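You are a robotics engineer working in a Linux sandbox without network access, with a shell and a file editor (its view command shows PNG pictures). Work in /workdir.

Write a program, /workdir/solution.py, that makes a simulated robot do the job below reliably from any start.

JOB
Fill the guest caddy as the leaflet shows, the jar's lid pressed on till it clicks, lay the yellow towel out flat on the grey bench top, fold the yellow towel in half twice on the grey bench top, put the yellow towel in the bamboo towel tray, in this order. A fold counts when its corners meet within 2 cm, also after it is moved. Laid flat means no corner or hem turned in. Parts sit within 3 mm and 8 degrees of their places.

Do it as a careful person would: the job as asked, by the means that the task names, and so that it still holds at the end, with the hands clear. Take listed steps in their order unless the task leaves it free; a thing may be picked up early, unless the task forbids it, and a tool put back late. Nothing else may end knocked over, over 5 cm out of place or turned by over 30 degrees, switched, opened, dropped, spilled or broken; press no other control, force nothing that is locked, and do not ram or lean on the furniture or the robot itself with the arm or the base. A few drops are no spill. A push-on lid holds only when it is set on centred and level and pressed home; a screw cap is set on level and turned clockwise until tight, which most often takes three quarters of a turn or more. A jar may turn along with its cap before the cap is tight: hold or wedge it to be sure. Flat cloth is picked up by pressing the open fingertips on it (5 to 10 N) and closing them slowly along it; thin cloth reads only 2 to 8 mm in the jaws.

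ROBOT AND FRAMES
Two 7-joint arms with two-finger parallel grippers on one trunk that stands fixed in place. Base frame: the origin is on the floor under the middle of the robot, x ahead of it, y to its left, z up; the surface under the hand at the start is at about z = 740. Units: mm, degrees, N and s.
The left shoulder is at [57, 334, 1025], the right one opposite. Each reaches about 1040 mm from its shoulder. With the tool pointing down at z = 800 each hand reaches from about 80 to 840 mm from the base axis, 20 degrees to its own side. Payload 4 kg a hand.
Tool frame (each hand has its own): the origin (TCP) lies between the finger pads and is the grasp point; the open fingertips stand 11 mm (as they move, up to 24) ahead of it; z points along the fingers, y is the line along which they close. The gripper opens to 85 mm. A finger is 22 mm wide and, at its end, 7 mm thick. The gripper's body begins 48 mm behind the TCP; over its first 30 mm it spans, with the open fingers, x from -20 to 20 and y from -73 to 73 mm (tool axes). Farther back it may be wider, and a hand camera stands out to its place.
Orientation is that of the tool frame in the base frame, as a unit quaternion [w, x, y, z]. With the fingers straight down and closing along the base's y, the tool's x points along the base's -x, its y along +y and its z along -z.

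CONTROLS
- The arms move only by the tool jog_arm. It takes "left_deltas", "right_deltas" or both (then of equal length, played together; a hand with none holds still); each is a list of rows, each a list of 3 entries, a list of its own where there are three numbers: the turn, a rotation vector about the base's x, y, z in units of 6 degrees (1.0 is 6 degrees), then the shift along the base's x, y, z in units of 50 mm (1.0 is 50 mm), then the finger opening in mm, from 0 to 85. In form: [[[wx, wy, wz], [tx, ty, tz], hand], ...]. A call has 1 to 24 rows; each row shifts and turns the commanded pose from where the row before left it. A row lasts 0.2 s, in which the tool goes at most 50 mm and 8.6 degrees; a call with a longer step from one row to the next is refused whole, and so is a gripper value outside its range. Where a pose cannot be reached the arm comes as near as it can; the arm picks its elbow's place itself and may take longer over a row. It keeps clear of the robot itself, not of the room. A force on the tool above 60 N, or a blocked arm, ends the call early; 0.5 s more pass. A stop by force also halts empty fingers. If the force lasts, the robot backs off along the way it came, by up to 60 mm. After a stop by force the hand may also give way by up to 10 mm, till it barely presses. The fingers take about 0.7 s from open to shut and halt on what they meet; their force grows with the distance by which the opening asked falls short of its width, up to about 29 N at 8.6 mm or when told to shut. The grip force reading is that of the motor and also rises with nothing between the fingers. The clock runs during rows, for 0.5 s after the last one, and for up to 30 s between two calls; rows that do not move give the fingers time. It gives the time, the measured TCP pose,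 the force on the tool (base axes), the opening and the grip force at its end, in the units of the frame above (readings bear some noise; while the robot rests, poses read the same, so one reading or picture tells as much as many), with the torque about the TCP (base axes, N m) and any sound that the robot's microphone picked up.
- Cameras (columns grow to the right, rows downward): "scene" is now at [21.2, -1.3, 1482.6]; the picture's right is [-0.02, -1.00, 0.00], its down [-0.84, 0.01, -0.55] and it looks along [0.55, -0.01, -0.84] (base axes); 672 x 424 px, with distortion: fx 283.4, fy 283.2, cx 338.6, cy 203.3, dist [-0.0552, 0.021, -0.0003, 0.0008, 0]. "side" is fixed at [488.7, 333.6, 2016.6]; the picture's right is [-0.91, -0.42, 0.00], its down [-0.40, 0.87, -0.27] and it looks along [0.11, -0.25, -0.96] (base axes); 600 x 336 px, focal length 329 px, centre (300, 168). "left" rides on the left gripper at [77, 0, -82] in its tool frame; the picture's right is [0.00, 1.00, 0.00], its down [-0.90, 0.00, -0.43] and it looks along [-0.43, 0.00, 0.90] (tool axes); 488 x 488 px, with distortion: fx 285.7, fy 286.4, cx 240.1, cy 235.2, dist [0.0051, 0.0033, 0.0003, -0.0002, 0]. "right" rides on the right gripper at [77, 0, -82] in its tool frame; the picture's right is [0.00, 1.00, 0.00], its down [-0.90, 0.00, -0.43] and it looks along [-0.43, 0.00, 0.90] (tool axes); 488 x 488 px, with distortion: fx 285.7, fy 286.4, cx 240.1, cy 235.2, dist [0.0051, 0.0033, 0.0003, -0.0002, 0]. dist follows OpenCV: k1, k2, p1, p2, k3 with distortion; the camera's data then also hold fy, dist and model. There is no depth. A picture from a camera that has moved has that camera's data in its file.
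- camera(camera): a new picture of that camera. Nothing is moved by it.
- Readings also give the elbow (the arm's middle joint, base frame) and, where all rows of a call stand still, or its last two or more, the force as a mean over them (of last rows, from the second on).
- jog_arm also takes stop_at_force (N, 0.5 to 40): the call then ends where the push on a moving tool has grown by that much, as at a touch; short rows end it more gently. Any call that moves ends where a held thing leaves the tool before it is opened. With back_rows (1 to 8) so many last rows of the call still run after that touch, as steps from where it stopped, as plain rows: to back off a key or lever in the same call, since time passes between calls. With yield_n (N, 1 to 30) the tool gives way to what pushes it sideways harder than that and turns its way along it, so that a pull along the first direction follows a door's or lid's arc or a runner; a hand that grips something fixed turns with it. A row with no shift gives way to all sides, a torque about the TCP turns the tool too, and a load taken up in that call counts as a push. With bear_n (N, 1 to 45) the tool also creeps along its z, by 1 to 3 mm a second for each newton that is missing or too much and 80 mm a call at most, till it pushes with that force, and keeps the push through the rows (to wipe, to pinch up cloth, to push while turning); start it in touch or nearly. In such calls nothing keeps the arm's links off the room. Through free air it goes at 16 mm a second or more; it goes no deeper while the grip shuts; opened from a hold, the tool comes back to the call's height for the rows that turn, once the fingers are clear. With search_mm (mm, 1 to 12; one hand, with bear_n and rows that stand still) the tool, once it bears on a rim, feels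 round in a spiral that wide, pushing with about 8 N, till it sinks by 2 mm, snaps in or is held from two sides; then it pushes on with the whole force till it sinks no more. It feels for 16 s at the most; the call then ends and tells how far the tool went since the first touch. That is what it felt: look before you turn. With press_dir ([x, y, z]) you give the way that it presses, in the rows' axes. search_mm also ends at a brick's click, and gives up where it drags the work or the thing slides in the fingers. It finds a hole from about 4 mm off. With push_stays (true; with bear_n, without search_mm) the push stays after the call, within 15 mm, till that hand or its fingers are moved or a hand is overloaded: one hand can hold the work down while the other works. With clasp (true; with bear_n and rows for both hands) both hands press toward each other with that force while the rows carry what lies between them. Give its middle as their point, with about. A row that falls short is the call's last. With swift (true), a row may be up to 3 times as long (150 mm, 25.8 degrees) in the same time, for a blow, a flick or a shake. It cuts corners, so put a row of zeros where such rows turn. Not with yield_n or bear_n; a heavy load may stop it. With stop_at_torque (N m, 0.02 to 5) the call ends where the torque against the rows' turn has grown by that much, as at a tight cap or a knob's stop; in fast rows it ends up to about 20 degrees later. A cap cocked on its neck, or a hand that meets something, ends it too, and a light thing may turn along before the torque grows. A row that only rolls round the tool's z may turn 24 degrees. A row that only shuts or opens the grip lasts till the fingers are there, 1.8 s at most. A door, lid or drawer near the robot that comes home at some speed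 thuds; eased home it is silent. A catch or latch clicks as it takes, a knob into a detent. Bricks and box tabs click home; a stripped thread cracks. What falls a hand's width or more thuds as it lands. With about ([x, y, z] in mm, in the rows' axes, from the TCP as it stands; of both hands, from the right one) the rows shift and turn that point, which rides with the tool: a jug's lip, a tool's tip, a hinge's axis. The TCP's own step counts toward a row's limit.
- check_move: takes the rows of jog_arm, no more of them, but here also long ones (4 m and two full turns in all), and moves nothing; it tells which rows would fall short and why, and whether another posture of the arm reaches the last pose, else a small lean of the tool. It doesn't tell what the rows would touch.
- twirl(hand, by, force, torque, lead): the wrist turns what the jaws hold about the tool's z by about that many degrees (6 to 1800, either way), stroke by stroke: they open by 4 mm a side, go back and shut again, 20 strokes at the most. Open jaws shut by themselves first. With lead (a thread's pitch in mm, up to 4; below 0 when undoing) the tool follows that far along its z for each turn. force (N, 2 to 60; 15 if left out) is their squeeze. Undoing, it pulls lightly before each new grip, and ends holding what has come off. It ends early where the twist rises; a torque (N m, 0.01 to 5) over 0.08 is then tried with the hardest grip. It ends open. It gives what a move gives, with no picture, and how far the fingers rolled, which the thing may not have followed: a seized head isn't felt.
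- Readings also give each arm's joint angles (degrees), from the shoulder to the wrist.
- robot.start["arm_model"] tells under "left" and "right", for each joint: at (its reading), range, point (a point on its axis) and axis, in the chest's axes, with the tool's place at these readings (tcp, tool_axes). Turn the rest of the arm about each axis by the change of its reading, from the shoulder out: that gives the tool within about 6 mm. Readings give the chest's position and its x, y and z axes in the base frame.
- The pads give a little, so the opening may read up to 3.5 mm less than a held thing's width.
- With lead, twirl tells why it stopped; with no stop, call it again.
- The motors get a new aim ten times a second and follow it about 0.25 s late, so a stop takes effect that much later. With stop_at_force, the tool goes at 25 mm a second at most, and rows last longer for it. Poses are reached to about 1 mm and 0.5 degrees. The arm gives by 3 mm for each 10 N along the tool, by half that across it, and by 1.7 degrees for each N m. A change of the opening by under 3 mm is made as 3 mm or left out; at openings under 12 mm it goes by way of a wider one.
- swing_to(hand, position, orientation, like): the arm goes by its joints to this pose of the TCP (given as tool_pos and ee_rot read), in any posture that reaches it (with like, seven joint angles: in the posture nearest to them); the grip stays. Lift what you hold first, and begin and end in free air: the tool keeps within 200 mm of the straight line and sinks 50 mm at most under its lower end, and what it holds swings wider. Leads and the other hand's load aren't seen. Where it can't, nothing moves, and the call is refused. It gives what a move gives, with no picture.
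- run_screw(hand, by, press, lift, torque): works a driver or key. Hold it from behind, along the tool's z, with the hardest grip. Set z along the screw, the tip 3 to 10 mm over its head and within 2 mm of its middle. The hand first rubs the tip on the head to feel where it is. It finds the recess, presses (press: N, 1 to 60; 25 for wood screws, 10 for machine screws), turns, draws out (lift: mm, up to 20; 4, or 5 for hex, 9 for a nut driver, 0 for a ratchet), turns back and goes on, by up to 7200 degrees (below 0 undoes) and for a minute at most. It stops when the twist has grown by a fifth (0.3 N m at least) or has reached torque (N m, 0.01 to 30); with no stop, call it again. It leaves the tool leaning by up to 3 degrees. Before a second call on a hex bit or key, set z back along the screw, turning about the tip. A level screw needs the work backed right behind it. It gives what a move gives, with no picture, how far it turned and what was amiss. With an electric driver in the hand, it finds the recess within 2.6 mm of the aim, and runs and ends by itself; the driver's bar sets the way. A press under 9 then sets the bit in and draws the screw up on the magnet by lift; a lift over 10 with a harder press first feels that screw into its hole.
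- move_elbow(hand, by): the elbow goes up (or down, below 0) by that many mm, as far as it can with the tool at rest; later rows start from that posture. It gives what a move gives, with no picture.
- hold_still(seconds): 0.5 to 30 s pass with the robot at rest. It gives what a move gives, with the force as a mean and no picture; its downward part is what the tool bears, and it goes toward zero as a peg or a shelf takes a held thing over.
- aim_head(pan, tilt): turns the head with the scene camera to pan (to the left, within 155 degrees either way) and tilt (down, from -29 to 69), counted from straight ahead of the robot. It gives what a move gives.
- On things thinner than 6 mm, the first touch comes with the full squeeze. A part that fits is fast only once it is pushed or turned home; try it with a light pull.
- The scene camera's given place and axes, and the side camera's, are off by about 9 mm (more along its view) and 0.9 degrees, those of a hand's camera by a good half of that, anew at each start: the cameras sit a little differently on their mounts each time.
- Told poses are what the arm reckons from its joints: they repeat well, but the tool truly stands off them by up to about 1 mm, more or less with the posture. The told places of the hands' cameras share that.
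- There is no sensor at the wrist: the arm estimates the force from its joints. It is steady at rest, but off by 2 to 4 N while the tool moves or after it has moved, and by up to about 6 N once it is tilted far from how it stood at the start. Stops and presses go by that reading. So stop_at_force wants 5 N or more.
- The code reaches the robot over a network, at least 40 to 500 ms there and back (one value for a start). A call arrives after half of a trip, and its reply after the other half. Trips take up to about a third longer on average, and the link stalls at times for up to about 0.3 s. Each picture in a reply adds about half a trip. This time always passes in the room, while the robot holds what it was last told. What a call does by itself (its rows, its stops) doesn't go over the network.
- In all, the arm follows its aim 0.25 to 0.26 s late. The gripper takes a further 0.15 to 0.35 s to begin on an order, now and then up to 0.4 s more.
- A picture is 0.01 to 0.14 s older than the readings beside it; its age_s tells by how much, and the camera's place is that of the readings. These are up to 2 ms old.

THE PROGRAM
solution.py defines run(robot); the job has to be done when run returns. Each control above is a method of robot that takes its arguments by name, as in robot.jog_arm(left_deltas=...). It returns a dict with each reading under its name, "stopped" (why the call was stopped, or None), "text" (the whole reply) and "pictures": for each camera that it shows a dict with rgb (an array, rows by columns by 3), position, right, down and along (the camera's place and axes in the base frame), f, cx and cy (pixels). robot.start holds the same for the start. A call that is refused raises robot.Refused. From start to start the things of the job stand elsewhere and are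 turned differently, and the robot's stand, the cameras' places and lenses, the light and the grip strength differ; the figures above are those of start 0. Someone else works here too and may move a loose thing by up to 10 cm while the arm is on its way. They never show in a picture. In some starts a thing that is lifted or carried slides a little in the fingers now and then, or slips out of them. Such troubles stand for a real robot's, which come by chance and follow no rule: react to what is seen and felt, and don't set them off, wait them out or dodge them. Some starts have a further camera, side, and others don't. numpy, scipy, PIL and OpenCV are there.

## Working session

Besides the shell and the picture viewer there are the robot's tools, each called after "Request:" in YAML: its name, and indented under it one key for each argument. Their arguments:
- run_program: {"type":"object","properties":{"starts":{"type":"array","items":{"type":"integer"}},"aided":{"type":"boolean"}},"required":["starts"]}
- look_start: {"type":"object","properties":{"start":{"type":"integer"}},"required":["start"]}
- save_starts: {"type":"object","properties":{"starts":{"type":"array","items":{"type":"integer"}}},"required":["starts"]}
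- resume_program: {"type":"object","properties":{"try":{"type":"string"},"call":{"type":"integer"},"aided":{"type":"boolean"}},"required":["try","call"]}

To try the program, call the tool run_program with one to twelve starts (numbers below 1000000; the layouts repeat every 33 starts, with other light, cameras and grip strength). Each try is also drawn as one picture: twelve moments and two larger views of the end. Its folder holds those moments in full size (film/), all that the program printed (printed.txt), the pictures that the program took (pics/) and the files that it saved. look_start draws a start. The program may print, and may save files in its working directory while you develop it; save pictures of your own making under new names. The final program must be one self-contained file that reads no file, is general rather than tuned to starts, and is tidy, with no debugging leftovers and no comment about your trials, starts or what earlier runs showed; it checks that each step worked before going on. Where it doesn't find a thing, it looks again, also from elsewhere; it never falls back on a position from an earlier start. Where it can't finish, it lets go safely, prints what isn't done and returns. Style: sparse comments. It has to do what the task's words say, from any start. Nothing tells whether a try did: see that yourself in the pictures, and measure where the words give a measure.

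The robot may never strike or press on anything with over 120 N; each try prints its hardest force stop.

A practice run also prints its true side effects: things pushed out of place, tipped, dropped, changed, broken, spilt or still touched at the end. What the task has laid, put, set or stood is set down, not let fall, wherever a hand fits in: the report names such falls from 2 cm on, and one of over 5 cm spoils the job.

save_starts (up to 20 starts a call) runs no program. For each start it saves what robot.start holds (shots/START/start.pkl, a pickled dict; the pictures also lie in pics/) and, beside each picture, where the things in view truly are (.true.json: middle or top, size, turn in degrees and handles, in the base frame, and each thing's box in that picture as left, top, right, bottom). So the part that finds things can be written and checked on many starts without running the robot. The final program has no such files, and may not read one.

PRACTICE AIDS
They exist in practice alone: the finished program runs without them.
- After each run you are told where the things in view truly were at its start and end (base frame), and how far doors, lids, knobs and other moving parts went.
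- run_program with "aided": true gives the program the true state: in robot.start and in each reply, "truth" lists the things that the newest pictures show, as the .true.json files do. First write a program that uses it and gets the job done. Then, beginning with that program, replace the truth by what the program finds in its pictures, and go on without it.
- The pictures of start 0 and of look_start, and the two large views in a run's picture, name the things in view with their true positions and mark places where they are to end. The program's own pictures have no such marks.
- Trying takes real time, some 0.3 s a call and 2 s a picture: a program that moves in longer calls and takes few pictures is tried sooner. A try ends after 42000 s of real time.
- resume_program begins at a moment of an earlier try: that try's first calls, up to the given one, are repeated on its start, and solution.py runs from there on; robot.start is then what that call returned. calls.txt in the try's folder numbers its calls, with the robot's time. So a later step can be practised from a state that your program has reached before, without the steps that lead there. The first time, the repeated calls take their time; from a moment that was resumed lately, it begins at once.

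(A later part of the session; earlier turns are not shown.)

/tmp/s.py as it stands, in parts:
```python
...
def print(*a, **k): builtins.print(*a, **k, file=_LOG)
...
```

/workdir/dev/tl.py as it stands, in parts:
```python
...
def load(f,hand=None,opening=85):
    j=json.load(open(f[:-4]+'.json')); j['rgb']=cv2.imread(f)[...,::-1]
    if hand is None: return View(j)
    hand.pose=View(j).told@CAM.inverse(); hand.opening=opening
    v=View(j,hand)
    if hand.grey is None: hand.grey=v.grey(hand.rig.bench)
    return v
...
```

```bash
cd /workdir/dev; cat p30_parts.py p35_caddy.py x8.py
```

```text
# ---------------------------------------------------------------- seeing rigid things

def ring(radius, z, x=0.0, y=0.0, count=48):
    angles = (np.arange(count) + 0.5) * 2 * np.pi / count
    return np.c_[x + radius * np.cos(angles), y + radius * np.sin(angles), np.full(count, z)]


def frame(half_x, half_y, corner, z, y=0.0):
    loop = ring(corner, z, count=24)
    return loop + np.sign(loop) * [half_x - corner, half_y - corner, 0] + [0, y, 0]


def lathe(*profile):
    return np.vstack([ring(radius, z) for radius, z in profile])


def cushion(half_x, half_y, height, edge):
    return np.vstack([frame(half_x - inset, half_y - inset, edge - inset + 0.01, z)
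                      for a in np.radians([0, 22, 45, 68, 90]) for inset in [edge * (1 - np.cos(a))]
                      for z in (edge * (1 - np.sin(a)), height - edge * (1 - np.sin(a)))])


def walk(loop, spacing):
    """Evenly spread points on a closed line, each with its tangent."""
    legs = np.roll(loop, -1, 0) - loop
    lengths = np.linalg.norm(legs, axis=1) + 1e-9
    ends = np.cumsum(lengths)
    marks = np.arange(spacing / 2, ends[-1], spacing)
    leg = np.searchsorted(ends, marks)
    tangents = legs[leg] / lengths[leg, None]
    return np.c_[loop[leg] + tangents * (marks - ends[leg] + lengths[leg])[:, None], tangents]


class Shape:
    """Convex solids (lower ones first), edges on top, and points that show the colour. The origin is under its foot."""

    def __init__(self, name, hue, saturation, solids, loops, paint, period=0, outlined=True):
        self.name, self.solids, self.paint, self.period, self.outlined = name, solids, paint, period, outlined
        self.hue, self.saturation = hue, saturation
        self.points = np.vstack(solids)
        self.size = self.points.max(0)
        self.reach = np.linalg.norm(self.points[:, :2], axis=1).max()
        self.spacing = max(2.5, self.reach / 22)
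        self.edges = np.vstack([np.zeros((0, 6)), *[walk(loop, self.spacing) for loop in loops]])

    def contour(self, pose, view):
        """The points and tangents, in the thing's own frame, at which a picture should show edges."""
        found = [self.edges if (view.camera().p - pose.apply(self.size * Z)) @ pose.R[:, 2] > 0 else self.edges[:0]]
        covers = []
        for solid in self.solids[::-1] if self.outlined else ():
            pixels = view.project(pose.apply(solid)).astype(np.float32)
            hull = cv2.convexHull(pixels, returnPoints=False)[:, 0]
            rim = walk(solid[hull], self.spacing)
            for cover in covers:
                rim = rim[[cv2.pointPolygonTest(cover, tuple(p), True) < -2 for p in view.project(pose.apply(rim[:, :3]))]]
            covers.append(pixels[hull])
            found.append(rim)
        return np.vstack(found)

    def likeness(self, view):
        along, across = np.moveaxis(view.chroma @ turn(Z, self.hue)[:2, :2], -1, 0)
        return np.exp(-((along - self.saturation) / (0.04 + 0.35 * self.saturation)) ** 2
                      - (across / (0.035 + 0.14 * self.saturation)) ** 2).astype(np.float32)

    def distance(self, pose, points):
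        """How far points lie from the boxes or cylinders that enclose the solids."""
        local, nearest = pose.inverse().apply(points), np.inf
        for solid in self.solids:
            low, high = solid.min(0), solid.max(0)
            out = np.maximum(low - local, local - high)
            if not self.period:
                out = np.c_[np.linalg.norm(local[:, :2], axis=1) - high[0], out[:, 2]]
            nearest = np.minimum(nearest, np.linalg.norm(np.maximum(out, 0), axis=1) + np.minimum(out.max(1), 0))
        return nearest


def bottle(colour, hue, saturation):
    return Shape(f"{colour} bottle", hue, saturation, [lathe((14.1, 1), (14.1, 58.5), (9.6, 67)), lathe((9.6, 67), (9.6, 79.7))],
                 [ring(9.6, 79.7)], np.vstack([ring(12.5, 61, count=8), ring(11, 54, count=4)]))


def cup(name, hue, saturation, radius, wall, height):
    return Shape(name, hue, saturation, [lathe((radius, 1), (radius, height))], [ring(radius, height), ring(radius - wall, height)],
                 np.vstack([ring(radius - wall / 2, height, count=10), ring(radius - wall, height - 8, count=6)]))


BOTTLES = [bottle("green", 122, 0.45), bottle("yellow", 46, 0.8), bottle("blue", 210, 0.65), bottle("pink", 349, 0.36)]
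JAR = cup("jar", 155, 0.12, 24.1, 3.6, 46.3)
TUMBLER = cup("tumbler", 31, 0.1, 25, 3.3, 78.5)
LID = Shape("lid", 32, 0.4, [lathe((23.9, 6.8), (23.9, 15.3), (22.5, 17))], [], np.vstack([ring(19, 17, count=10), ring(8, 17, count=4)]))
DISH = Shape("soap dish", 155, 0.12, [np.vstack([frame(45.8, 29.8, 7, 2), frame(46, 30, 7, 16.6)])], [frame(42, 26, 2, 17)],
             np.vstack([walk(frame(43, 27, 4, 17), 18)[:, :3]]), 180)
SOAP = Shape("soap", 275, 0.3, [cushion(35.3, 20.4, 24, 6)], [], block((-29, -10, 10, 29), (-14, 0, 14), (23,)), 180)
PARTS = [*BOTTLES, JAR, TUMBLER, LID, DISH, SOAP]

CADDY = Shape("caddy", 26.5, 0.6, [block((-85, 85), (-100, 100), (0, 14)), block((-85, 85), (-28, 100), (14, 26))],
              [frame(85, 64, 0.1, 26, 36), np.array([[-85, -28, 14], [-85, -100, 14], [85, -100, 14], [85, -28, 14.0]]),
               frame(47, 31, 0.1, 14, -60), ring(24.6, 26, -40, 8), ring(25.6, 26, 40, 8),
               *[ring(radius, 26, x, y) for x in (-60, -20, 20, 60) for radius, y in ((14.6, 70), (4.5, 92.5))]],
              np.vstack([block((-75, -25, 25, 75), (-90, -65, -40), (14,)), block((-77, 0, 77), (-15, 15, 45), (26,)),
                         block((-78, -40, 0, 40, 78), (90,), (26,))]), 360, outlined=False)
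FULL_CADDY = Shape("filled caddy", 0, 0, [block((-85, 85), (-100, 100), (0, 38)), block((-75, 75), (-18, 86), (38, 88))], [], None, 360)
BAMBOO = Shape("towel tray", 36, 0.47, [np.vstack([frame(130 - inset, 105 - inset, 13 - inset, z) for inset, z in ((1, 1), (0, 4), (0, 24.5), (1, 27), (3.5, 28))])],
               [frame(123.3, 98.3, 6, 26)], block((-118, -60, 0, 60, 118), (-92, -30, 30, 92), (20,)), 180)

UPRIGHT = np.array([5, 5, 0, 0, 0, 5.0])


class Sighting(namedtuple("Sighting", "pose support colour seen")):
    """A pose, with the shares of its edges that were found, of its colour, and of it that was in sight."""

    @property
    def merit(self):
        return self.support * min(1, self.colour / 0.25) * min(1, self.seen / 0.4)

    @property
    def good(self):
        return self.merit > 0.52


def solve(residuals, guess, weight):
    """Robust least squares for unknowns that each have a spread of 1 about 0."""
    for _ in range(4):
        error = residuals(guess)
        J = np.column_stack([(residuals(guess + 1e-3 * e) - error) / 1e-3 for e in np.eye(len(guess))])
        trust = weight / (1 + (error / max(0.5, 1.5 * np.median(np.abs(error)))) ** 2)
        guess = guess - np.linalg.solve(J.T * trust @ J + np.eye(len(guess)), J.T @ (trust * error) + guess)
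    return guess


def fit(shape, pose, views, spread=UPRIGHT, reaches=(3, 2, 1.5), axes=np.eye(3), mount_spread=()):
    """Draws a pose onto the edges in the pictures; with mount_spread the camera's seat on the hand is fitted too."""
    spread = vec(spread, mount_spread)
    first_mount = views[0].hand.mount

    def state(unknowns):
        change = unknowns * spread
        mount = first_mount + change[6:] if len(mount_spread) else None
        middle = pose.apply(shape.size * Z / 2)
        R = turn(axes @ change[3:6], 1)
        return Pose(middle + axes @ change[:3] + R @ (pose.p - middle), R @ pose.R), mount

    def residuals(unknowns):
        now, mount = state(unknowns)
        return np.concatenate([((view.project(now.apply(points), mount) - pixels) * normals).sum(1)
                               for view, points, pixels, normals in matches])

    unknowns = np.zeros(len(spread))
    for reach in reaches:
        now, mount = state(unknowns)
        matches, shown, total = [], 0, 0
        for view in views:
            contour = shape.contour(now, view)
            pixels, normals, visible = view.trace(now, contour, mount)
            pixels, found = view.nearest_edges(pixels, normals, reach)
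            matches.append((view, *(column[found & visible] for column in (contour[:, :3], pixels, normals))))
            shown, total = shown + visible.sum(), total + len(visible)
        if sum(len(match[1]) for match in matches) < 12:
            return Sighting(pose, 0, 0, 0)
        unknowns = solve(residuals, unknowns, 1.0)
    now, mount = state(unknowns)
    if mount is not None:
        views[0].hand.mount = mount
    colours = np.concatenate([view.read(shape.likeness(view), pixels)[view.shows(pixels)] for view in views
                              for pixels in [view.project(now.apply(shape.paint))[None]]])
    return Sighting(now, (np.abs(residuals(unknowns)) < 0.9).sum() / shown, colours.sum() / max(len(colours), 2), shown / total)


def search(shape, views, rest, centre=None, radius=np.inf):
    """The best sighting of a thing that lies like the pose rest, but for its place and yaw."""
    bench = views[0].hand.rig.bench
    period = shape.period if abs(rest.R[2, 2]) > 0.9 else 360
    likeness = [shape.likeness(view) for view in views]
    arm = np.linalg.norm(rest.apply(shape.points)[:, :2] - rest.p[:2], axis=1).max()

    def place(candidates, points):
        x, y, yaw = candidates.T[:, :, None].astype(np.float32)
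        cos, sin = np.cos(yaw), np.sin(yaw)
        return np.stack([x + cos * points[:, 0] - sin * points[:, 1], y + sin * points[:, 0] + cos * points[:, 1],
                         np.broadcast_to(points[:, 2], (len(x), len(points)))], -1)

    def pose_of(candidate):
        return standing(*candidate[:2], 0, np.degrees(candidate[2])) @ rest

    def score(candidates, contours, step):
        paint = place(candidates, rest.apply(shape.paint))
        sums = np.zeros((4, len(candidates)))
        for view, like, contour in zip(views, likeness, contours):
            pixels = view.project(paint)
            shown = view.shows(pixels)
            sums[:2] += (view.read(like, pixels) * shown).sum(1), shown.sum(1) + 1
            if len(contour):
                ends = rest.apply(np.vstack([contour[:, :3], contour[:, :3] + contour[:, 3:]]))
                pixels, ahead = np.split(view.project(place(candidates, ends)), 2, axis=1)
                shown = view.shows(pixels)
                sums[2:] += (view.edge_match(pixels, ahead - pixels, step) * shown).sum(1), shown.sum(1) + 0.15 * len(contour)
        return np.sqrt(sums[0] / sums[1]) * (0.2 + sums[2] / np.maximum(sums[3], 1))

    coarse = max(4.0, arm / 9)
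    grid = Grid(bench.front, bench.front + 600, bench.right, bench.left, coarse)
    cells = grid.points(rest.apply(shape.paint)[:, 2].mean())
    tinted = sum(view.read(cv2.blur(like, (9, 9)), pixels) * view.shows(pixels)
                 for view, like in zip(views, likeness) for pixels in [view.project(cells)]) > 0.3
    if centre is not None:
        tinted &= np.linalg.norm(cells[..., :2] - centre[:2], axis=2) < radius + arm
    tinted = cv2.dilate(tinted.astype(np.uint8), np.ones((7, 7) if arm < 60 else (1, 1))) > 0
    if centre is not None:
        tinted &= np.linalg.norm(cells[..., :2] - centre[:2], axis=2) < radius + coarse
    yaws = np.arange(0, np.radians(period) + 1e-6, 1.3 * coarse / arm)
    candidates = np.array([(*cell[:2], yaw) for cell in cells[tinted] for yaw in yaws]).reshape(-1, 3)
    if not len(candidates):
        return Sighting(rest, 0, 0, 0)
    sparse = shape.edges[::len(shape.edges) // 50 + 1] if rest.R[2, 2] > 0.9 else shape.edges[:0]
    scores = np.concatenate([score(candidates[i:i + 5000], [sparse] * len(views), coarse) for i in range(0, len(candidates), 5000)])
    moves = block((-1, 0, 1), (-1, 0, 1), (-1 / arm, 0, 1 / arm) if period else (0,))
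    results = []
    for _ in range(6):
        best, step = candidates[scores.argmax()], coarse
        scores[(np.linalg.norm(candidates[:, :2] - best[:2], axis=1) < 2.1 * coarse)
               & (np.abs(wrap(candidates[:, 2] - best[2], np.radians(period or 360))) * arm < 2.8 * coarse)] = -1
        contours = [shape.contour(pose_of(best), view) for view in views]
        while step > 0.6:
            near = score(best + step * moves, contours, step)
            best, step = best + step * moves[near.argmax()], step * 0.7
        results.append((near.max(), best))
    pose = pose_of(max(results, key=lambda result: result[0])[1])
    return fit(shape, pose, views, UPRIGHT * [1, 1, 1, 1, 1, period > 0])


# ---------------------------------------------------------------- filling the caddy

TRAY_FLOOR, TRAY_RIM, CLEAR_HEIGHT = 6.0, 13.0, 100.0
PITCHES = {0: 0, 12: 0.5, -12: 0.8, 22: 1.5, -22: 2, 32: 3, -32: 3.5, 45: 5, -45: 5.5}

# Where each part belongs in the caddy's frame, and how deep it goes in there.
SEATS = {**{part: (standing(x, 70, 8), 18) for part, x in zip(BOTTLES, (-60, -20, 20, 60))},
         JAR: (standing(-40, 8, 8), 18), TUMBLER: (standing(40, 8, 8), 18), LID: (standing(-40, 8, 47.2), 6.8),
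         DISH: (standing(0, -60, 8), 6), SOAP: (standing(0, -60, 12), 13)}

# The middle of the pads' contact, the line they close along, and how far they may reach below that middle.
Grip = namedtuple("Grip", "point closing width opening room cost")
GRIPS = {**dict.fromkeys(BOTTLES, [Grip((0, 0, 48), 0, 28, 40, 11, 0), Grip((0, 0, 73), 0, 19, 31, 6, 2)]),
         JAR: [Grip((0, 0, 35), 0, 48, 60, 12, 0)], TUMBLER: [Grip((0, 0, 62), 0, 50, 62, 15, 0)],
         LID: [Grip((0, 0, 12.5), 0, 48, 60, 4, 0)],
         DISH: [Grip((0, 28, 12.8), 90, 4, 14, 4.2, 0), Grip((44, 0, 12.8), 0, 4, 14, 4.2, 1.5)],
         SOAP: [Grip((0, 0, 17), 90, 40, 50, 5, 0), Grip((0, 0, 17), 0, 70, 82, 5, 2)]}
Transfer = namedtuple("Transfer", "grip tool spin_from spin_to then")


@functools.cache
def gripper_balls(opening):
    """Points (x, y, z, radius) that cover the gripper and its camera."""
    palm, _, *fingers = gripper_blocks(opening, 14)
    points = np.vstack([a + t * (b - a) for part in (palm, *fingers)
                        for a, b in itertools.combinations(part, 2) for t in (0, 0.25, 0.5, 0.75, 1)])
    points = np.unique(points.round(1), axis=0)
    return np.vstack([np.c_[points, np.zeros(len(points))], TOOL_BALLS[TOOL_BALLS[:, 2] < -90]])


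def spun(pose, degrees):
    return pose @ standing(0, 0, 0, degrees)


class CaddyWork:
    def __init__(self, rig):
        self.rig, self.hand = rig, rig.left
        self.caddy, self.loose, self.placed = None, {}, {}

    @property
    def bench(self):
        return self.rig.bench

    def things(self):
        return {**self.loose, **{part: self.caddy @ pose for part, pose in self.placed.items()}}

    def seat(self, part):
        seat = SEATS[part][0]
        under = {LID: JAR, SOAP: DISH}.get(part)
        if under in self.placed:
            seat = Pose(vec(self.placed[under].p[:2], seat.p[2]), seat.R)
        return self.caddy @ seat

    # ---- looking

    def masked(self, view, shape, held=()):
        """The view without the things that may stand in front of a shape."""
        view, eye, things = copy.copy(view), view.camera().p, self.things()
        view.free = view.free.copy()
        for other, pose in [*things.items(), *held]:
            if shape is CADDY or (other is not shape and shape in things and (other, shape) not in ((JAR, LID), (DISH, SOAP))
                                  and norm((pose.p - eye)[:2]) < norm((things[shape].p - eye)[:2])):
                view.hide(pose.apply(other.points), 5)
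        return view

    def survey(self, first_views):
        """Finds the caddy, sets the hand camera's seat by it, and finds the walls and the parts."""
        hand = self.hand
        self.find_caddy()
        views = [hand.look_at(self.caddy.p, yaw, pitch, 270) for yaw, pitch in ((-25, 20), (25, -5), (70, 22), (115, 0))]
        first = search(CADDY, views[1:2], standing(0, 0, self.bench.z)).pose
        sighting = fit(CADDY, first, views, [8, 8, 0.5, 0, 0, 3], (9, 7, 5, 4, 3, 2, 1.5), mount_spread=[4, 4, 4, 0.6, 0.6, 0.6])
        report("calibration", CADDY, sighting, hand.mount)
        if not sighting.good:
            raise Trouble("the caddy does not keep its place from picture to picture")
        self.caddy = sighting.pose
        views = [hand.look_at(self.bench.at(440, 430, 30), yaw, pitch, 300) for yaw, pitch in ((90, 8), (40, 18))]
        self.rig.bench = find_bench(first_views + views)
        report("bench", vars(self.bench))
        for part in PARTS:
            sighting = search(part, views, standing(0, 0, self.bench.z + TRAY_FLOOR))
            report("survey", part, sighting)
            if sighting.good:
                self.loose[part] = sighting.pose

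    def find_caddy(self):
        for x, y, yaw in ((370, 160, 25), (330, 0, 0), (330, 300, 70)):
            view = self.hand.look_at(self.bench.at(x, y), yaw, 0, 430)
            sighting = search(CADDY, [view], standing(0, 0, self.bench.z))
            report("find", CADDY, sighting)
            if sighting.good:
                self.caddy = sighting.pose
                return
        raise Trouble("the caddy was not found")

    def find_part(self, part):
        """Looks for a part that is not where it was last seen."""
        last = self.loose.pop(part, None)
        targets = [self.bench.at(*place) for place in ((430, 420), (370, 180), (180, 330), (200, 0))]
        for target in ([vec(last.p[:2], self.bench.z)] if last else []) + targets:
            views = [self.hand.look_at(target, yaw, 8, 330) for yaw in (80, 20)]
            sightings = [search(part, views, standing(0, 0, self.bench.z + z)) for z in (0, TRAY_FLOOR)]
            sighting = max(sightings, key=lambda s: s.merit)
            report("find", part, sighting)
            if sighting.good:
                self.loose[part] = sighting.pose
                return
        raise Trouble(f"the {part.name} was not found")

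    def check_caddy(self, view, held=()):
        """Takes up the caddy's place from a picture; false if it is not to be seen there."""
        view = self.masked(view, CADDY, held)
        sighting = fit(CADDY, self.caddy, [view], [1, 1, 0, 0, 0, 0.7])
        report("caddy", CADDY, sighting, sighting.pose.p - self.caddy.p)
        if sighting.support < 0.55:
            sighting = search(CADDY, [view], standing(0, 0, self.caddy.p[2]))
            report("caddy again", CADDY, sighting)
        if sighting.support < 0.55 or sighting.seen < 0.12:
            return False
        self.caddy = sighting.pose
        return True

    # ---- planning

    def clearance(self, tool, opening, part, floor):
        balls = gripper_balls(opening)
        points, radii = tool.apply(balls[:, :3]), balls[:, 3]
        gaps = [self.bench.room(points) - 5, points[:, 2] - floor, CADDY.distance(self.caddy, points)]
        gaps += [other.distance(pose, points) for other, pose in self.things().items()
                 if other is not part and norm((pose.p - tool.p)[:2]) < 180]
        gaps = np.min(gaps, axis=0) - radii
        return gaps.min(), gaps[points[:, 2] > points[:, 2].min() + 14].min()

    def lifted(self, tool, pose):
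        return tool.shifted(Z * (self.bench.z + CLEAR_HEIGHT - pose.p[2]))

    def plan(self, part):
        """The grip and the turns about the part's axis that best suit both ends of its way."""
        hand, source, seat = self.hand, self.loose[part], self.seat(part)
        spins = range(0, 360, part.period or 15)

        def options(pose, tool, grip, floor):
            for spin in spins:
                down = spun(pose, spin) @ tool
                wrists = [at.apply([0, 0, -hand.chain.lengths[2]]) for at in (down, self.lifted(down, pose))]
                span = max(norm(wrist - hand.chain.shoulder) for wrist in wrists)
                room = self.bench.room(wrists[0]) - 46
                if span < 722 and room > 15 and down.R[2, 2] < -0.6:
                    tips, rest = self.clearance(down, grip.opening, part, floor)
                    if tips > (-3 if part is SOAP else 0.5) and rest > 2:
                        yield max(0, span - 685) / 10 + max(0, 12 - rest) / 2.5 + max(0, 60 - room) / 15, spin, down

        ranked = []
        for grip, side, pitch in itertools.product(GRIPS[part], (90, -90) if part is DISH else (90,), PITCHES):
            R = facing(grip.closing + side, pitch)
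            beyond = (grip.room - 11 * abs(R[2, 0])) / -R[2, 2]
            tool = Pose(grip.point + (beyond - tip_ahead(grip.width)) * R[:, 2], R)
            ends = list(options(seat, tool, grip, self.bench.z))
            for a, b in itertools.product(options(source, tool, grip, source.p[2] + 1) if ends else (), ends):
                turning = norm(rotvec(b[2].R @ a[2].R.T))
                aside = norm(self.caddy.inverse().apply(b[2].apply([60, 0, 0]))[:2])
                cost = grip.cost + PITCHES[pitch] * max(1, 8 / grip.room) + a[0] + b[0] + turning / 120 + aside / 100
                if turning < 165:
                    ranked.append((cost + norm(rotvec(a[2].R @ hand.pose.R.T)) / 200, grip, tool, a, b))
        best, chosen = np.inf, None
        for tried, (cost, grip, tool, a, b) in enumerate(sorted(ranked, key=lambda entry: entry[0])[:150]):
            if cost >= best or (chosen and tried > 25):
                break
            then = [a[2], self.lifted(a[2], source), self.lifted(b[2], seat), b[2]]
            strain = hand.route(then[1], then)[0]
            if strain < 10 and cost + strain < best:
                best, chosen = cost + strain, Transfer(grip, tool, a[1], b[1], then)
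                note = (round(cost, 1), round(strain, 1), grip.point, 'pitch', round(np.degrees(np.arccos(-tool.R[2, 2]))), 'yaw', round(wrap(a[2].yaw + 180)), round(wrap(b[2].yaw + 180)), tried)
        if chosen is None:
            raise Trouble(f"there is no way to take the {part.name}")
        report("plan", part.name, note)
        return chosen

    # ---- handling

    def take(self, part):
        """Picks a part up; gives the transfer that was chosen."""
        hand = self.hand
        for _ in range(4):
            if part not in self.loose:
                self.find_part(part)
            transfer, before = self.plan(part), self.loose[part]
            hand.travel(transfer.then[1], transfer.then, grip=85)
            view = self.masked(hand.look(), part)
            sighting = search(part, [view], standing(0, 0, before.p[2]), before.p, 8)
            report("hover", part, sighting, sighting.pose.p - before.p)
            if not sighting.good:
                self.find_part(part)
                continue
            yaw = before.yaw + wrap(sighting.pose.yaw - before.yaw, part.period or 1e-6)
            self.loose[part] = pose = standing(*sighting.pose.p, yaw)
            if pose.steps_to(before, 6, 5) < 1:
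                break
        else:
            raise Trouble(f"the {part.name} does not keep its place")
        down = spun(pose, transfer.spin_from) @ transfer.tool
        hand.move(down.shifted(Z * max(25, part.size[2] - transfer.grip.point[2] + 22)), grip=transfer.grip.opening)
        hand.move(down, step=5, stop_at_force=10)
        if self.rig.stopped:
            self.rise()
            del self.loose[part]
            raise Trouble(f"something is in the way at the {part.name}")
        hand.home_in(down, 0.6, 2)
        hand.set_grip(0)
        report("grip", part.name, hand.opening, (hand.pose.p - down.p))
        if not max(1.5, transfer.grip.width - 5) < hand.opening < transfer.grip.width + 3:
            hand.set_grip(transfer.grip.opening)
            self.rise()
            del self.loose[part]
            raise Trouble(f"the {part.name} was missed")
        # The pads centre the part between them and leave it where it was along them.
        held = hand.pose.inverse() @ spun(pose, transfer.spin_from)
        ideal = transfer.tool.inverse()
        return transfer, Pose(vec(held.p[0], ideal.p[1], held.p[2]), ideal.R)

    def rise(self):
        pose = self.hand.pose
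        self.hand.move(pose.at_height(max(pose.p[2], self.bench.z + CLEAR_HEIGHT + 35)), may_stop=True)

    def gauge(self, part, held, view):
        """How a part really sits in the fingers."""
        tool = self.hand.pose
        sighting = fit(part, tool @ held, [view], [0.6, 0.6, 0.5, 0.15, 0.4, 0.4], axes=tool.R)
        seen = tool.inverse() @ sighting.pose
        report("gauge", part, sighting, seen.p - held.p, rotvec(seen.R @ held.R.T))
        wide = fit(part, tool @ held, [view], [5, 0.7, 5, 0.2, 5, 0.7], (12, 9, 6, 4, 3, 2, 1.5), tool.R)
        slid = tool.inverse() @ wide.pose
        report("gauge wide", part, wide, slid.p - held.p, rotvec(slid.R @ held.R.T))
        return slid if wide.support > sighting.support + 0.12 else seen

    def put(self, part):
        hand, depth = self.hand, SEATS[part][1]
        transfer, held = self.take(part)
        last = self.loose.pop(part)
        try:
            hand.move(self.lifted(hand.pose, last), step=25)
            for _ in range(3):
                seat = spun(self.seat(part), transfer.spin_to)
                hand.move(self.lifted(seat @ held.inverse(), seat), step=30)
                view = hand.look()
                held = self.gauge(part, held, view)
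                if not self.check_caddy(view, [(part, hand.pose @ held)]):
                    raise Trouble("the caddy is not where it was")
                if norm(self.seat(part).p - seat.p) < 6:
                    break
            home = spun(self.seat(part), transfer.spin_to) @ held.inverse()
            self.insert(part, home, depth)
        except Trouble:
            report("lost", part.name, hand.opening, self.rig.text[-300:])
            self.rig.picture("scene"); self.rig.picture("left")
            self.loose[part] = last
            raise
        hand.set_grip(transfer.grip.opening)
        hand.move(self.lifted(hand.pose, self.seat(part)))
        hand.set_grip(85)
        self.placed[part] = SEATS[part][0]
        view = hand.look()
        self.check_caddy(view)
        sighting = fit(part, self.seat(part), [self.masked(view, part)], [2, 2, 0, 0, 0, 2], (4, 3, 2, 1.5))
        report("placed", part, sighting, self.caddy.inverse().apply(sighting.pose.p) - SEATS[part][0].p)
        report("placed z", part, fit(part, self.seat(part), [self.masked(view, part)], [2, 2, 3, 0, 0, 2], (4, 3, 2, 1.5)))
        if sighting.good:
            self.placed[part] = self.caddy.inverse() @ sighting.pose

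    def insert(self, part, home, depth):
        hand = self.hand
        above = home.shifted(Z * (depth + 4))
        hand.move(above, step=20)
        hand.home_in(above, 0.35)
        hand.move(home.shifted(-2 * Z), step=2.5, stop_at_force=6)
        short = hand.pose.p[2] - home.p[2]
        report("insert", part.name, round(short, 1), hand.pose.p - home.p, hand.force, self.rig.stopped)
        if part is LID or short > 3.5:
            hand.stay(2, bear_n=25 if part is LID else 10, search_mm=4, press_dir=[0, 0, -1])
            report("search", part.name, hand.pose.p - home.p, hand.force, self.rig.text[-400:])
        if part is LID:
            hand.stay(6, bear_n=42, press_dir=[0, 0, -1])
            report("press", part.name, hand.pose.p - home.p, hand.force, self.rig.text[-400:])
@guarded
def run(robot):
    rig=Rig(robot); L,R=rig.hands
    first=[View(p) for n,p in robot.start['pictures'].items() if n not in ('left','right')]
    b=rig.bench=find_bench(first)
    if b.room(L.pose.p)<120: L.shift(Y*(b.room(L.pose.p)-120))
    TowelWork(rig,0).park(R)
    w=CaddyWork(rig); w.survey(first)
    for part in PARTS:
        for attempt in range(2):
            try: w.put(part); break
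            except Trouble as e:
                print('Trouble',e)
                if L.grip==0 and L.opening>2: return
                w.rise()
    rig.picture('scene')
```

```bash
cd /workdir; ls runs | tr '\n' ' '; echo; for r in runs/02[0-9]_* runs/03[01]_*; do echo $r; grep -hE "FOLD|SCORE" $r/log.txt 2>/dev/null | cut -c1-200; done; which gcc g++ cc clang; python3 -c "import mujoco" 2>&1 | tail -1; python3 -c "import numba" 2>&1 | tail -1; cat dev/g.sh dev/pick.py
```

```text
003_start0 004_start0 005_start0 006_start0 007_start0 007_start1 007_start2 008_start0 008_start1 008_start10 008_start11 008_start2 008_start3 008_start4 008_start5 008_start6 008_start7 008_start8 008_start9 009_start11 010_start11 011_start11 012_start11 013_start11 014_start11 015_start11 016_start11 017_start33 017_start34 017_start35 017_start36 017_start37 017_start38 017_start39 017_start40 017_start41 017_start42 017_start49 017_start63 018_start11 019_start11 020_start11 021_start11 022_start11 023_start11 024_start11 025_start11 026_start11 027_start11 028_start11 029_start11 030_start11 031_start11 032_start12 032_start13 032_start14 032_start16 032_start17 032_start2 032_start20 032_start24 032_start25 032_start30 032_start31 032_start32 
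runs/020_start11
runs/021_start11
FOLD1 [-52.   1.] [-40.   0.]
runs/022_start11
FOLD1 [-13.  -7.] [-14.  -3.]
FOLD2 [[-16.0, -6.0], [0.0, 0.0], [-14.0, -12.0], [-27.0, -17.0]]
runs/023_start11
FOLD tilt [ 1.   0.  -0.3] [ 0.9  0.  -0.4]
FOLD1 [-36.  -1.] [-25.   3.]
runs/024_start11
FOLD1 [-5. -3.] [-8.  6.]
FOLD2 [[5.0, -32.0], [0.0, 0.0], [8.0, -6.0], [8.0, -12.0]]
runs/025_start11
FOLD2 [[4.0, -32.0], [0.0, 0.0], [8.0, -5.0], [6.0, -11.0]]
runs/026_start11
FOLD2 [[-52.0, -13.0], [0.0, 0.0], [39.0, -3.0], [-42.0, 18.0]]
runs/027_start11
FOLD2 [[4.0, -25.0], [0.0, 0.0], [90.0, 26.0], [0.0, -16.0]]
runs/028_start11
FOLD1 [ -6. -12.] [-2. -6.]
FOLD2 [[-1.0, -5.0], [-2.0, -6.0], [0.0, 0.0], [0.0, 13.0]]
FOLD3 [[2.0, -3.0], [22.0, 14.0], [0.0, 0.0], [1.0, 11.0]]
runs/029_start11
FOLD2 [[2.0, 96.0], [-2.0, -6.0], [0.0, 0.0], [140.0, 165.0]]
FOLD3 [[-40.0, -239.0], [56.0, -121.0], [0.0, 0.0], [283.0, -66.0]]
runs/030_start11
FOLD2 [[-1.0, -28.0], [-2.0, -6.0], [0.0, 0.0], [-6.0, -5.0]]
FOLD3 [[-52.0, -207.0], [-50.0, -190.0], [0.0, 0.0], [-61.0, -180.0]]
runs/031_start11
FOLD2 [[-4.0, -5.0], [-2.0, -6.0], [0.0, 0.0], [-7.0, 33.0]]
ModuleNotFoundError: No module named 'numba'
#!/bin/bash
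# g.sh RUNPREFIX REGEX [width]
cd /workdir/runs; for d in $1*; do grep -E "$2" $d/log.txt | sed -e 's/  */ /g' -e 's/\[ /[/g' -e "s/^/${d##*start}:/" | cut -c1-${3:-160}; done
import cv2,numpy as np,glob,re,sys
# pick.py RUN cols size x0,y0,w  start:#n ... : chosen pictures by log number
def pic(d,n):
    log=open(d+'/log.txt').read().split('\n'); cams=[l for l in log if re.match(r'#\d+ camera',l)]
    fs=[f for f in sorted(glob.glob(d+'/pics/*.png')) if not f.split('/')[-1].startswith('000')][-len(cams):]
    return next((f,l) for f,l in zip(fs,cams) if l.startswith(f'#{n} '))
if __name__=='__main__':
    run,cols,sz=sys.argv[1],int(sys.argv[2]),int(sys.argv[3]); x,y,w=map(int,sys.argv[4].split(',')); ims=[]
    for a in sys.argv[5:]:
        s,ns=a.split(':')
        for n in ns.split(','):
            f,l=pic(f'/workdir/runs/{run}_start{s}',n); im=cv2.imread(f)
            im=im[60:400,230:570] if 'scene' in f else im[y:y+w,x:x+w]
            im=cv2.resize(im,(sz,sz),interpolation=cv2.INTER_CUBIC); cv2.putText(im,f'{s} #{n}',(3,12),0,.45,(0,0,255)); ims.append(im)
            print(s,n,re.sub(r"[',()]","",l.split(' ',3)[3]).replace('] [','|'))
    while len(ims)%cols: ims.append(ims[0]*0)
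    cv2.imwrite('/workdir/v/a.png',np.vstack([np.hstack(ims[i:i+cols]) for i in range(0,len(ims),cols)]))which: no gcc in (/usr/local/sbin:/usr/local/bin:/usr/sbin:/usr/bin:/sbin:/bin)
which: no g++ in (/usr/local/sbin:/usr/local/bin:/usr/sbin:/usr/bin:/sbin:/bin)
which: no cc in (/usr/local/sbin:/usr/local/bin:/usr/sbin:/usr/bin:/sbin:/bin)
which: no clang in (/usr/local/sbin:/usr/local/bin:/usr/sbin:/usr/bin:/sbin:/bin)
```

```bash
cd /workdir; for n in 2 13 14 17 20 24 31; do echo start $n; grep -hE "SCORE" runs/032_start$n/log.txt | cut -c1-200; done; cat dev/old_p50.py | head -150
```

```text
start 2
SCORE flat open 1.0 top 753.0 spread 493 [[677, -15, 743], [673, -300, 745], [283, -312, 743], [286, -14, 743]]
SCORE fold1 open 0.51 top 762.0 spread 298 [[291, -32, 749], [308, -304, 757], [290, -311, 743], [296, -13, 743]]
SCORE fold2 open 0.29 top 783.0 spread 43 [[303, -124, 755], [335, -110, 743], [308, -81, 743], [300, -109, 748]]
start 13
SCORE flat open 1.0 top 746.0 spread 498 [[244, -12, 743], [250, -311, 745], [648, -303, 743], [642, -7, 743]]
SCORE fold1 open 0.51 top 758.0 spread 299 [[256, -12, 743], [261, -311, 744], [251, -303, 748], [252, -14, 748]]
SCORE fold2 open 0.27 top 779.0 spread 21 [[260, -110, 758], [266, -108, 743], [253, -124, 743], [257, -112, 763]]
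SCORE tray open 0.29 top 786.0 spread 166 [[532, -395, 754], [538, -361, 749], [554, -526, 749], [525, -405, 762]]
start 14
SCORE flat open 1.0 top 748.0 spread 494 [[285, -298, 743], [285, 0, 743], [681, -3, 745], [680, -290, 746]]
SCORE fold1 open 0.51 top 756.0 spread 301 [[295, -299, 743], [295, 0, 743], [300, 2, 749], [294, -288, 749]]
SCORE fold2 open 0.28 top 773.0 spread 20 [[310, -97, 743], [297, -97, 753], [301, -101, 762], [300, -114, 745]]
start 17
SCORE flat open 1.0 top 749.0 spread 496 [[650, -98, 743], [664, -396, 743], [268, -415, 749], [253, -120, 743]]
SCORE fold1 open 0.47 top 764.0 spread 300 [[301, -112, 758], [329, -406, 758], [267, -410, 750], [265, -118, 743]]
SCORE fold2 open 0.23 top 791.0 spread 96 [[304, -206, 764], [349, -267, 743], [286, -194, 743], [269, -219, 743]]
start 20
SCORE flat open 1.0 top 747.0 spread 500 [[648, -18, 743], [662, -313, 743], [263, -328, 743], [250, -30, 743]]
SCORE fold1 open 0.51 top 759.0 spread 297 [[247, -35, 748], [256, -318, 758], [270, -330, 743], [255, -33, 743]]
SCORE fold2 open 0.3 top 790.0 spread 71 [[235, -136, 744], [281, -166, 743], [303, -116, 743], [249, -133, 743]]
start 24
SCORE flat open 1.0 top 750.0 spread 494 [[257, 30, 743], [263, -268, 746], [659, -256, 743], [653, 35, 744]]
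SCORE fold1 open 0.52 top 757.0 spread 301 [[269, 31, 743], [271, -268, 744], [242, -254, 744], [246, 32, 743]]
SCORE fold2 open 0.3 top 774.0 spread 51 [[275, -62, 754], [287, -29, 743], [252, -66, 743], [252, -59, 749]]
start 31
SCORE flat open 1.0 top 746.0 spread 497 [[643, -60, 743], [653, -356, 743], [255, -368, 744], [246, -71, 743]]
SCORE fold1 open 0.49 top 765.0 spread 304 [[307, -67, 756], [311, -362, 765], [265, -368, 744], [256, -72, 743]]
SCORE fold2 open 0.27 top 792.0 spread 80 [[330, -181, 773], [265, -183, 743], [264, -136, 743], [262, -170, 753]]


# ---------------------------------------------------------------- handling the towel

PINCH_OPENING = 36.0
TWISTS = {180: 0, 0: 1, 135: 3, -135: 3, 45: 3.5, -45: 3.5, 90: 4, -90: 4}
LEANS = {0: 0, 18: 1.5, -18: 1.5}
Spot = namedtuple("Spot", "p height inward")


class Hold:
    """How a hand pinches a corner: how far in, and how it is turned against the corner's middle line."""

    def __init__(self, hand, corner, twist, lean, thickness):
        self.hand, self.twist, self.lean = hand, twist, lean
        self.depth = np.clip((35 if twist % 180 else 28) / np.tan(np.radians(corner.angle / 2)), 26, 60)
        self.aside = 0
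        if FOLD and twist % 90:
            closing = 1 if twist % 180 == 45 else -1
            self.depth, self.aside = 30, -closing * 11
        self.down = self.pose(Spot(corner.p, thickness + 6, heading(corner.inward)), level=True)

    def offset(self, inward):
        return (self.depth * toward(inward) + self.aside * toward(inward + 90))[:2]

    def pose(self, spot, level=False):
        """The tool's pose with the corner at a spot."""
        R = facing(spot.inward + self.twist, self.lean)
        tips = vec(spot.p + self.offset(spot.inward), self.hand.rig.bench.z + spot.height)
        pose = self.hand.eased(Pose(tips - 24 * R[:, 2], R), R[:, 1] if level else None)
        return pose.shifted(Z * (11 * abs(pose.R[2, 0]) + (PINCH_OPENING / 2 + 7) * abs(pose.R[2, 1])))

    @property
    def place(self):
        return self.hand.pose.apply([0, 0, 24])[:2]

FOLD = False
class TowelWork:
    def __init__(self, rig, lane):
        self.rig, self.bench, self.lane = rig, rig.bench, lane
        self.holds = {}

    def at(self, x, y):
        return vec(self.bench.front + x, self.bench.middle + y)

    def park(self, hand):
        place = vec(self.bench.front + 170, self.bench.middle + hand.side * 360, self.bench.z + 280)
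        hand.travel(hand.eased(Pose(place, facing(hand.side * 80))))

    def survey(self, hand, centre, yaw, height=430):
        eye = vec(centre, self.bench.z + height) - 15 * toward(yaw)
        hand.travel(hand.eased(Pose(eye, facing(yaw, -8))))
        view = hand.look()
        outline = Outline([view], self.bench, self.bench.z + 3)
        note(view, outline)
        return outline

    def plan(self, corners, path, thickness, twists):
        """Holds for the corners that let the hands follow the path, which gives the spots for a hold."""
        @functools.cache
        def option(hand, twist, lean):
            if hand not in corners:
                hold, q = self.holds[hand], hand.joints
                poses = [hand.pose, hand.pose, *map(hold.pose, path(hold))]
                strain = min(hand.strain(hand.chain.follow(q, poses)), 9)
            else:
                hold = Hold(hand, corners[hand], twist, lean, thickness)
                poses = [hold.down.shifted(100 * Z), hold.down, *map(hold.pose, path(hold))]
                strain, q, _ = hand.route(poses[0], poses[1:], heed=len(corners) == 1)
            return strain, hold, poses, strain < 10 and [hand.chain.body(q) for q in hand.chain.stations(q, poses)]

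        hands = [hand for hand in self.rig.hands[::-1] if hand in corners or hand in self.holds]
        choices = itertools.product(*[[((twist, lean), twists[hand][twist] + LEANS[lean])
                                       for twist in twists[hand] for lean in LEANS] if hand in corners else [((0, 0), 0)]
                                      for hand in hands])
        best, chosen = np.inf, None
        for choice in sorted(choices, key=lambda choice: sum(cost for _, cost in choice)):
            cost = sum(cost for _, cost in choice)
            if cost + 1.5 * len(hands) >= best:
                break
            options = [option(hand, *manner) for hand, (manner, _) in zip(hands, choice)]
            if all(bodies for *_, bodies in options):
                gap = min(map(apart, options[0][3], options[1][3])) if len(hands) == 2 else np.inf
                cost += sum(strain for strain, *_ in options) + max(0, 30 - gap) / 5
                if gap > 12 and cost < best:
                    best, chosen = cost, [(hold, poses) for _, hold, poses, _ in options if hold.hand in corners]
        if chosen is None:
            raise Trouble("the towel cannot be taken there")
        print('   plan', round(best, 1), [(h.hand.name, int(h.twist), h.lean) for h, _ in chosen])
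        return chosen

    def pinch(self, corners, path, thickness=3.0, twists=None, force=7):
        chosen = self.plan(corners, path, thickness, twists or dict.fromkeys(corners, TWISTS))
        for hold, poses in chosen:
            hold.hand.travel(poses[0], poses[1:], grip=PINCH_OPENING)
            self.holds[hold.hand] = hold
        self.rig.move({hold.hand: [hold.down] for hold, _ in chosen}, step=30)
        openings = [PINCH_OPENING, *np.linspace(PINCH_OPENING, 0, 8)[1:], 0]
        self.rig.play({hand: [(hand.pose, opening) for opening in openings] for hand in corners},
                      bear_n=force, press_dir=[0, 0, -1])
        if min(hand.opening for hand in corners) < 2.2:
            raise Trouble("the pinch caught no cloth")

    def carry(self, path, part=slice(None), step=35, **options):
        self.rig.move({hand: [hold.pose(spot) for spot in path(hold)[part]] for hand, hold in self.holds.items()},
                      step=step, **options)

    def release(self, *hands):
        self.rig.play({hand: [(hand.pose, PINCH_OPENING)] for hand in hands})
        self.rig.move({hand: [hand.pose.shifted(100 * Z)] for hand in hands})
        for hand in hands:
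            self.holds.pop(hand, None)

    def shake(self, by, times=2):
        self.rig.play({hand: [(hand.pose.shifted(sign * by), 0) for sign in [1, -1] * times + [0]]
                       for hand in self.holds}, swift=True)

    def abreast(self, stations, y, inward):
        """A path for corners side by side; inward is the left one's, and the right one's mirrors it."""
        return lambda hold: [Spot(vec(self.bench.front + x, y + hold.hand.side * span / 2), height,
                                  hold.hand.side * inward) for x, height, span in stations]

    def trail(self, corner, caddy):
        """Lifts the towel by one corner and lays it down in a line behind the right hand."""
        end = self.at(100, -470)
        lines = [unit(self.at(x, 0) - end) for x in range(150, 400, 20)]
        along = max(lines, key=lambda u: min(norm(end + 540 * u - caddy), 190) - u[0])
        way = [Spot(corner.p, 150, heading(corner.inward))]
        way += [Spot(end + along * run, height, heading(along)) for run, height in ((520, 500), (275, 255), (30, 25), (0, 12))]
        self.pinch({self.rig.right: corner}, lambda hold: way)
        self.carry(lambda hold: way[:2], step=40)
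        self.rig.wait(1)
        self.carry(lambda hold: way[2:])

    def open_up(self, tip):
        """With one corner held, takes the opposite one and lays the diagonal so that the other two show."""
        left, right = self.rig.hands
        span, y = np.hypot(TOWEL_SHORT, TOWEL_LONG) - 12, self.bench.middle - 175
        path = self.abreast([(220, 200, span - 20), (280, 310, span - 15), (280, 310, span), (350, 270, span), (230, 150, span),
                             (100, 35, span), (70, 14, span)], y, -90)
        self.pinch({left: tip}, path)
        self.carry(path, slice(2))
        self.rig.picture("scene")
        self.carry(self.abreast([(280, 310, span + 50)], y, -90), step=3, stop_at_force=5)
        print("span", norm(self.holds[left].place - self.holds[right].place), [h.depth for h in self.holds.values()])
        self.carry(path, slice(2, 3))
        self.shake(45 * Z)
        self.rig.picture("scene")
        self.carry(path, slice(3, 4))
        self.rig.wait(1)
```

```bash
cd /workdir/dev; cat mockall.sh; ls; wc -l mock*.py fake15.py; cat mock.py fake15.py; python3 - <<'E'
import json,glob
for f in glob.glob('/workdir/shots/0/pics/*scene*.true.json'):
    for t in json.load(open(f))['things']:
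        if 'towel' in t['name']: print(t)
E
```

```text
#!/bin/bash
# mockall.sh FAKE [starts] : plans of all layouts with the kinematic mock
cd /workdir; cat solution.py dev/$1 > /tmp/s.py; shift
one(){ V=0 N=$1 python3 dev/mock.py $1 /tmp/s.py > /tmp/mock_$1.txt 2>&1; }; export -f one
echo ${@:-$(seq 0 32)} | tr ' ' '\n' | OMP_NUM_THREADS=1 xargs -P2 -I{} bash -c 'one {}'
base0.py
build.sh
cal0.npy
cal1.npy
dev_common.py
exp.py
fake15.py
fake3.py
fake8.py
g.sh
geo0.py
kin0.py
lg.sh
mock.py
mockall.sh
mont.py
off.py
old2_p50.py
old3_p50.py
old_p50.py
ov.py
p10_core.py
p20_vision.py
p25_bench.py
p30_parts.py
p35_caddy.py
p40_outline.py
p50_cloth.py
p55_towel.py
pick.py
sheet.py
strip.py
t1.py
t10.py
t11.py
t12.py
t13.py
t14.py
t15.py
t2.py
t3.py
t4.py
t5.py
t6.py
t7.py
t8.py
t9.py
tl.py
x1.py
x10.py
x11.py
x12.py
x13.py
x14.py
x15.py
x2.py
x3.py
x4.py
x5.py
x6.py
x7.py
x8.py
x9.py
xlib.py
  39 mock.py
  23 fake15.py
  62 total
import pickle,json,glob,sys,time
class Mock:
    class Refused(Exception): pass
    def __init__(s,i,ns):
        s.ns=ns; s.start=pickle.load(open(f'/workdir/shots/{i}/start.pkl','rb')); T={}
        for f in glob.glob(f'/workdir/shots/{i}/pics/*.true.json'):
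            for t in json.load(open(f))['things']: T[t['name']]=t
        s.start['truth']=list(T.values()); np=ns['np']
        s.st={k:v for k,v in s.start.items() if k not in('arm_model','pictures')}
        s.ch={h:ns['Chain'](s.start['arm_model'][h],np.array(s.start['chest position'])) for h in('left','right')}
        s.q={h:np.array(s.start['arm_model'][h]['at']) for h in s.ch}
    def rep(s):
        for h in s.ch:
            p=s.ch[h].forward(s.q[h])[0]; x,y,z,w=s.ns['Rotation'].from_matrix(p.R).as_quat()
            s.st.update({h+'_tool_pos':list(p.p),h+'_ee_rot':[w,x,y,z],h+'_joint angles':list(s.q[h])})
        s.st['text']=''; return dict(s.st,pictures={})
    def jog_arm(s,**k):
        np=s.ns['np']
        for h in s.ch:
            rows=k.get(h+'_deltas')
            if not rows: continue
            assert len(rows)<=24
            p=s.ch[h].forward(s.q[h])[0]; worst=99
            for w,t,g in rows:
                k3=3 if k.get('swift') else 1; assert np.linalg.norm(w)*6<=8.6*k3 and np.linalg.norm(t)<=1.0001*k3
                p=s.ns['Pose'](p.p+50*np.array(t),s.ns['turn'](w,6)@p.R)
                s.q[h],e=s.ch[h].settle(s.q[h],p,10); worst=min(worst,s.ch[h].margin(s.q[h]) if e<3 else -99)
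            if worst<3: print('   !!!!! LIMIT',h,worst)
            s.st[h+'_opening']=max(g,3.5)
        gap=s.ns['apart'](*[s.ch[h].body(s.q[h]) for h in s.ch])
        if gap<25: print('   !!!!! ARMS',round(gap))
        return s.rep()
    def swing_to(s,hand,position,orientation,like):
        s.q[hand]=s.ns['np'].array(like); return s.rep()
    def hold_still(s,seconds): return s.rep()
    def camera(s,camera): return {'pictures':{camera:s.start['pictures'][camera]},'stopped':None,'text':''}
if __name__=='__main__':
    ns={}; exec(compile(open(sys.argv[2] if len(sys.argv)>2 else '/workdir/solution.py').read(),'solution.py','exec'),ns)
    t=time.time(); ns['run'](Mock(int(sys.argv[1]),ns)); print(time.time()-t)
SHOW_TOWEL=False
import types
_n=[0]
def _poly(pts):
    pts=np.array(pts,float); rim=np.vstack([np.linspace(a,b,200)[:-1] for a,b in zip(pts,np.roll(pts,-1,0))]); return Outline(rim,np.zeros(len(rim)))
def search(shape,views,*a): return Sighting(standing(*views[0].hand.rig.bench.at(420,-440)),1,1,1)
def fit(shape,pose,*a,**k): return Sighting(pose,1,1,1)
def _survey(w,hand,centre,yaw,height,thickness=3,whole=True):
    w.glance(hand,centre,yaw,height); i=_n[0]; _n[0]+=1; at=w.at
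    rect=lambda x0,x1,y0,y1:_poly([at(x1,y1),at(x0,y1),at(x0,y0),at(x1,y0)])
    if i==0:
        c=vec(TRUTH['yellow towel']['own_corners'][2][:2]); return _poly([c,c+100*flat(15),c+[220,120],c+[150,200],c+[60,190],c+100*flat(105)])
    if i==1:
        A=w.holds[w.right].place; h=heading(centre-A); t=A+455*flat(h); return _poly([A,t+110*flat(h-135),t,t+110*flat(h+135)])
    if i==2: return _poly([at(70,235),at(70,-255),at(305,235-176)])
    if i==3: return rect(85,465,-147,147)
    if i==4: return rect(35,415,-147,147) 
    if i==5 and START%2: return _poly([at(452,110),at(415,147),at(60,147),at(60,-147),at(452,-147)])
    if i==5: _n[0]+=1
    if i in(5,6): return rect(75,467,-147,147)
    if i==7: return rect(80,285,-147,147)
    return rect(80,290,-110,50)
TowelWork.survey=_survey
{'name': 'yellow towel', 'centre': [638.0, -74.0, 762.0], 'corners': [[608.0, 18.0, 760.0], [550.0, -215.0, 747.0], [598.0, -216.0, 745.0], [742.0, -32.0, 759.0]], 'top_z': 804.0, 'own_corners': [[625.0, 11.0, 743.0], [557.0, -100.0, 752.0], [550.0, -215.0, 747.0], [670.0, 14.0, 776.0]], 'lies_open': 0.25, 'box': [335, 149, 408, 195]}
{'name': 'bamboo towel tray', 'top': [630.0, -450.0, 746.0], 'size': [196.0, 246.0], 'yaw': -90.0}
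```

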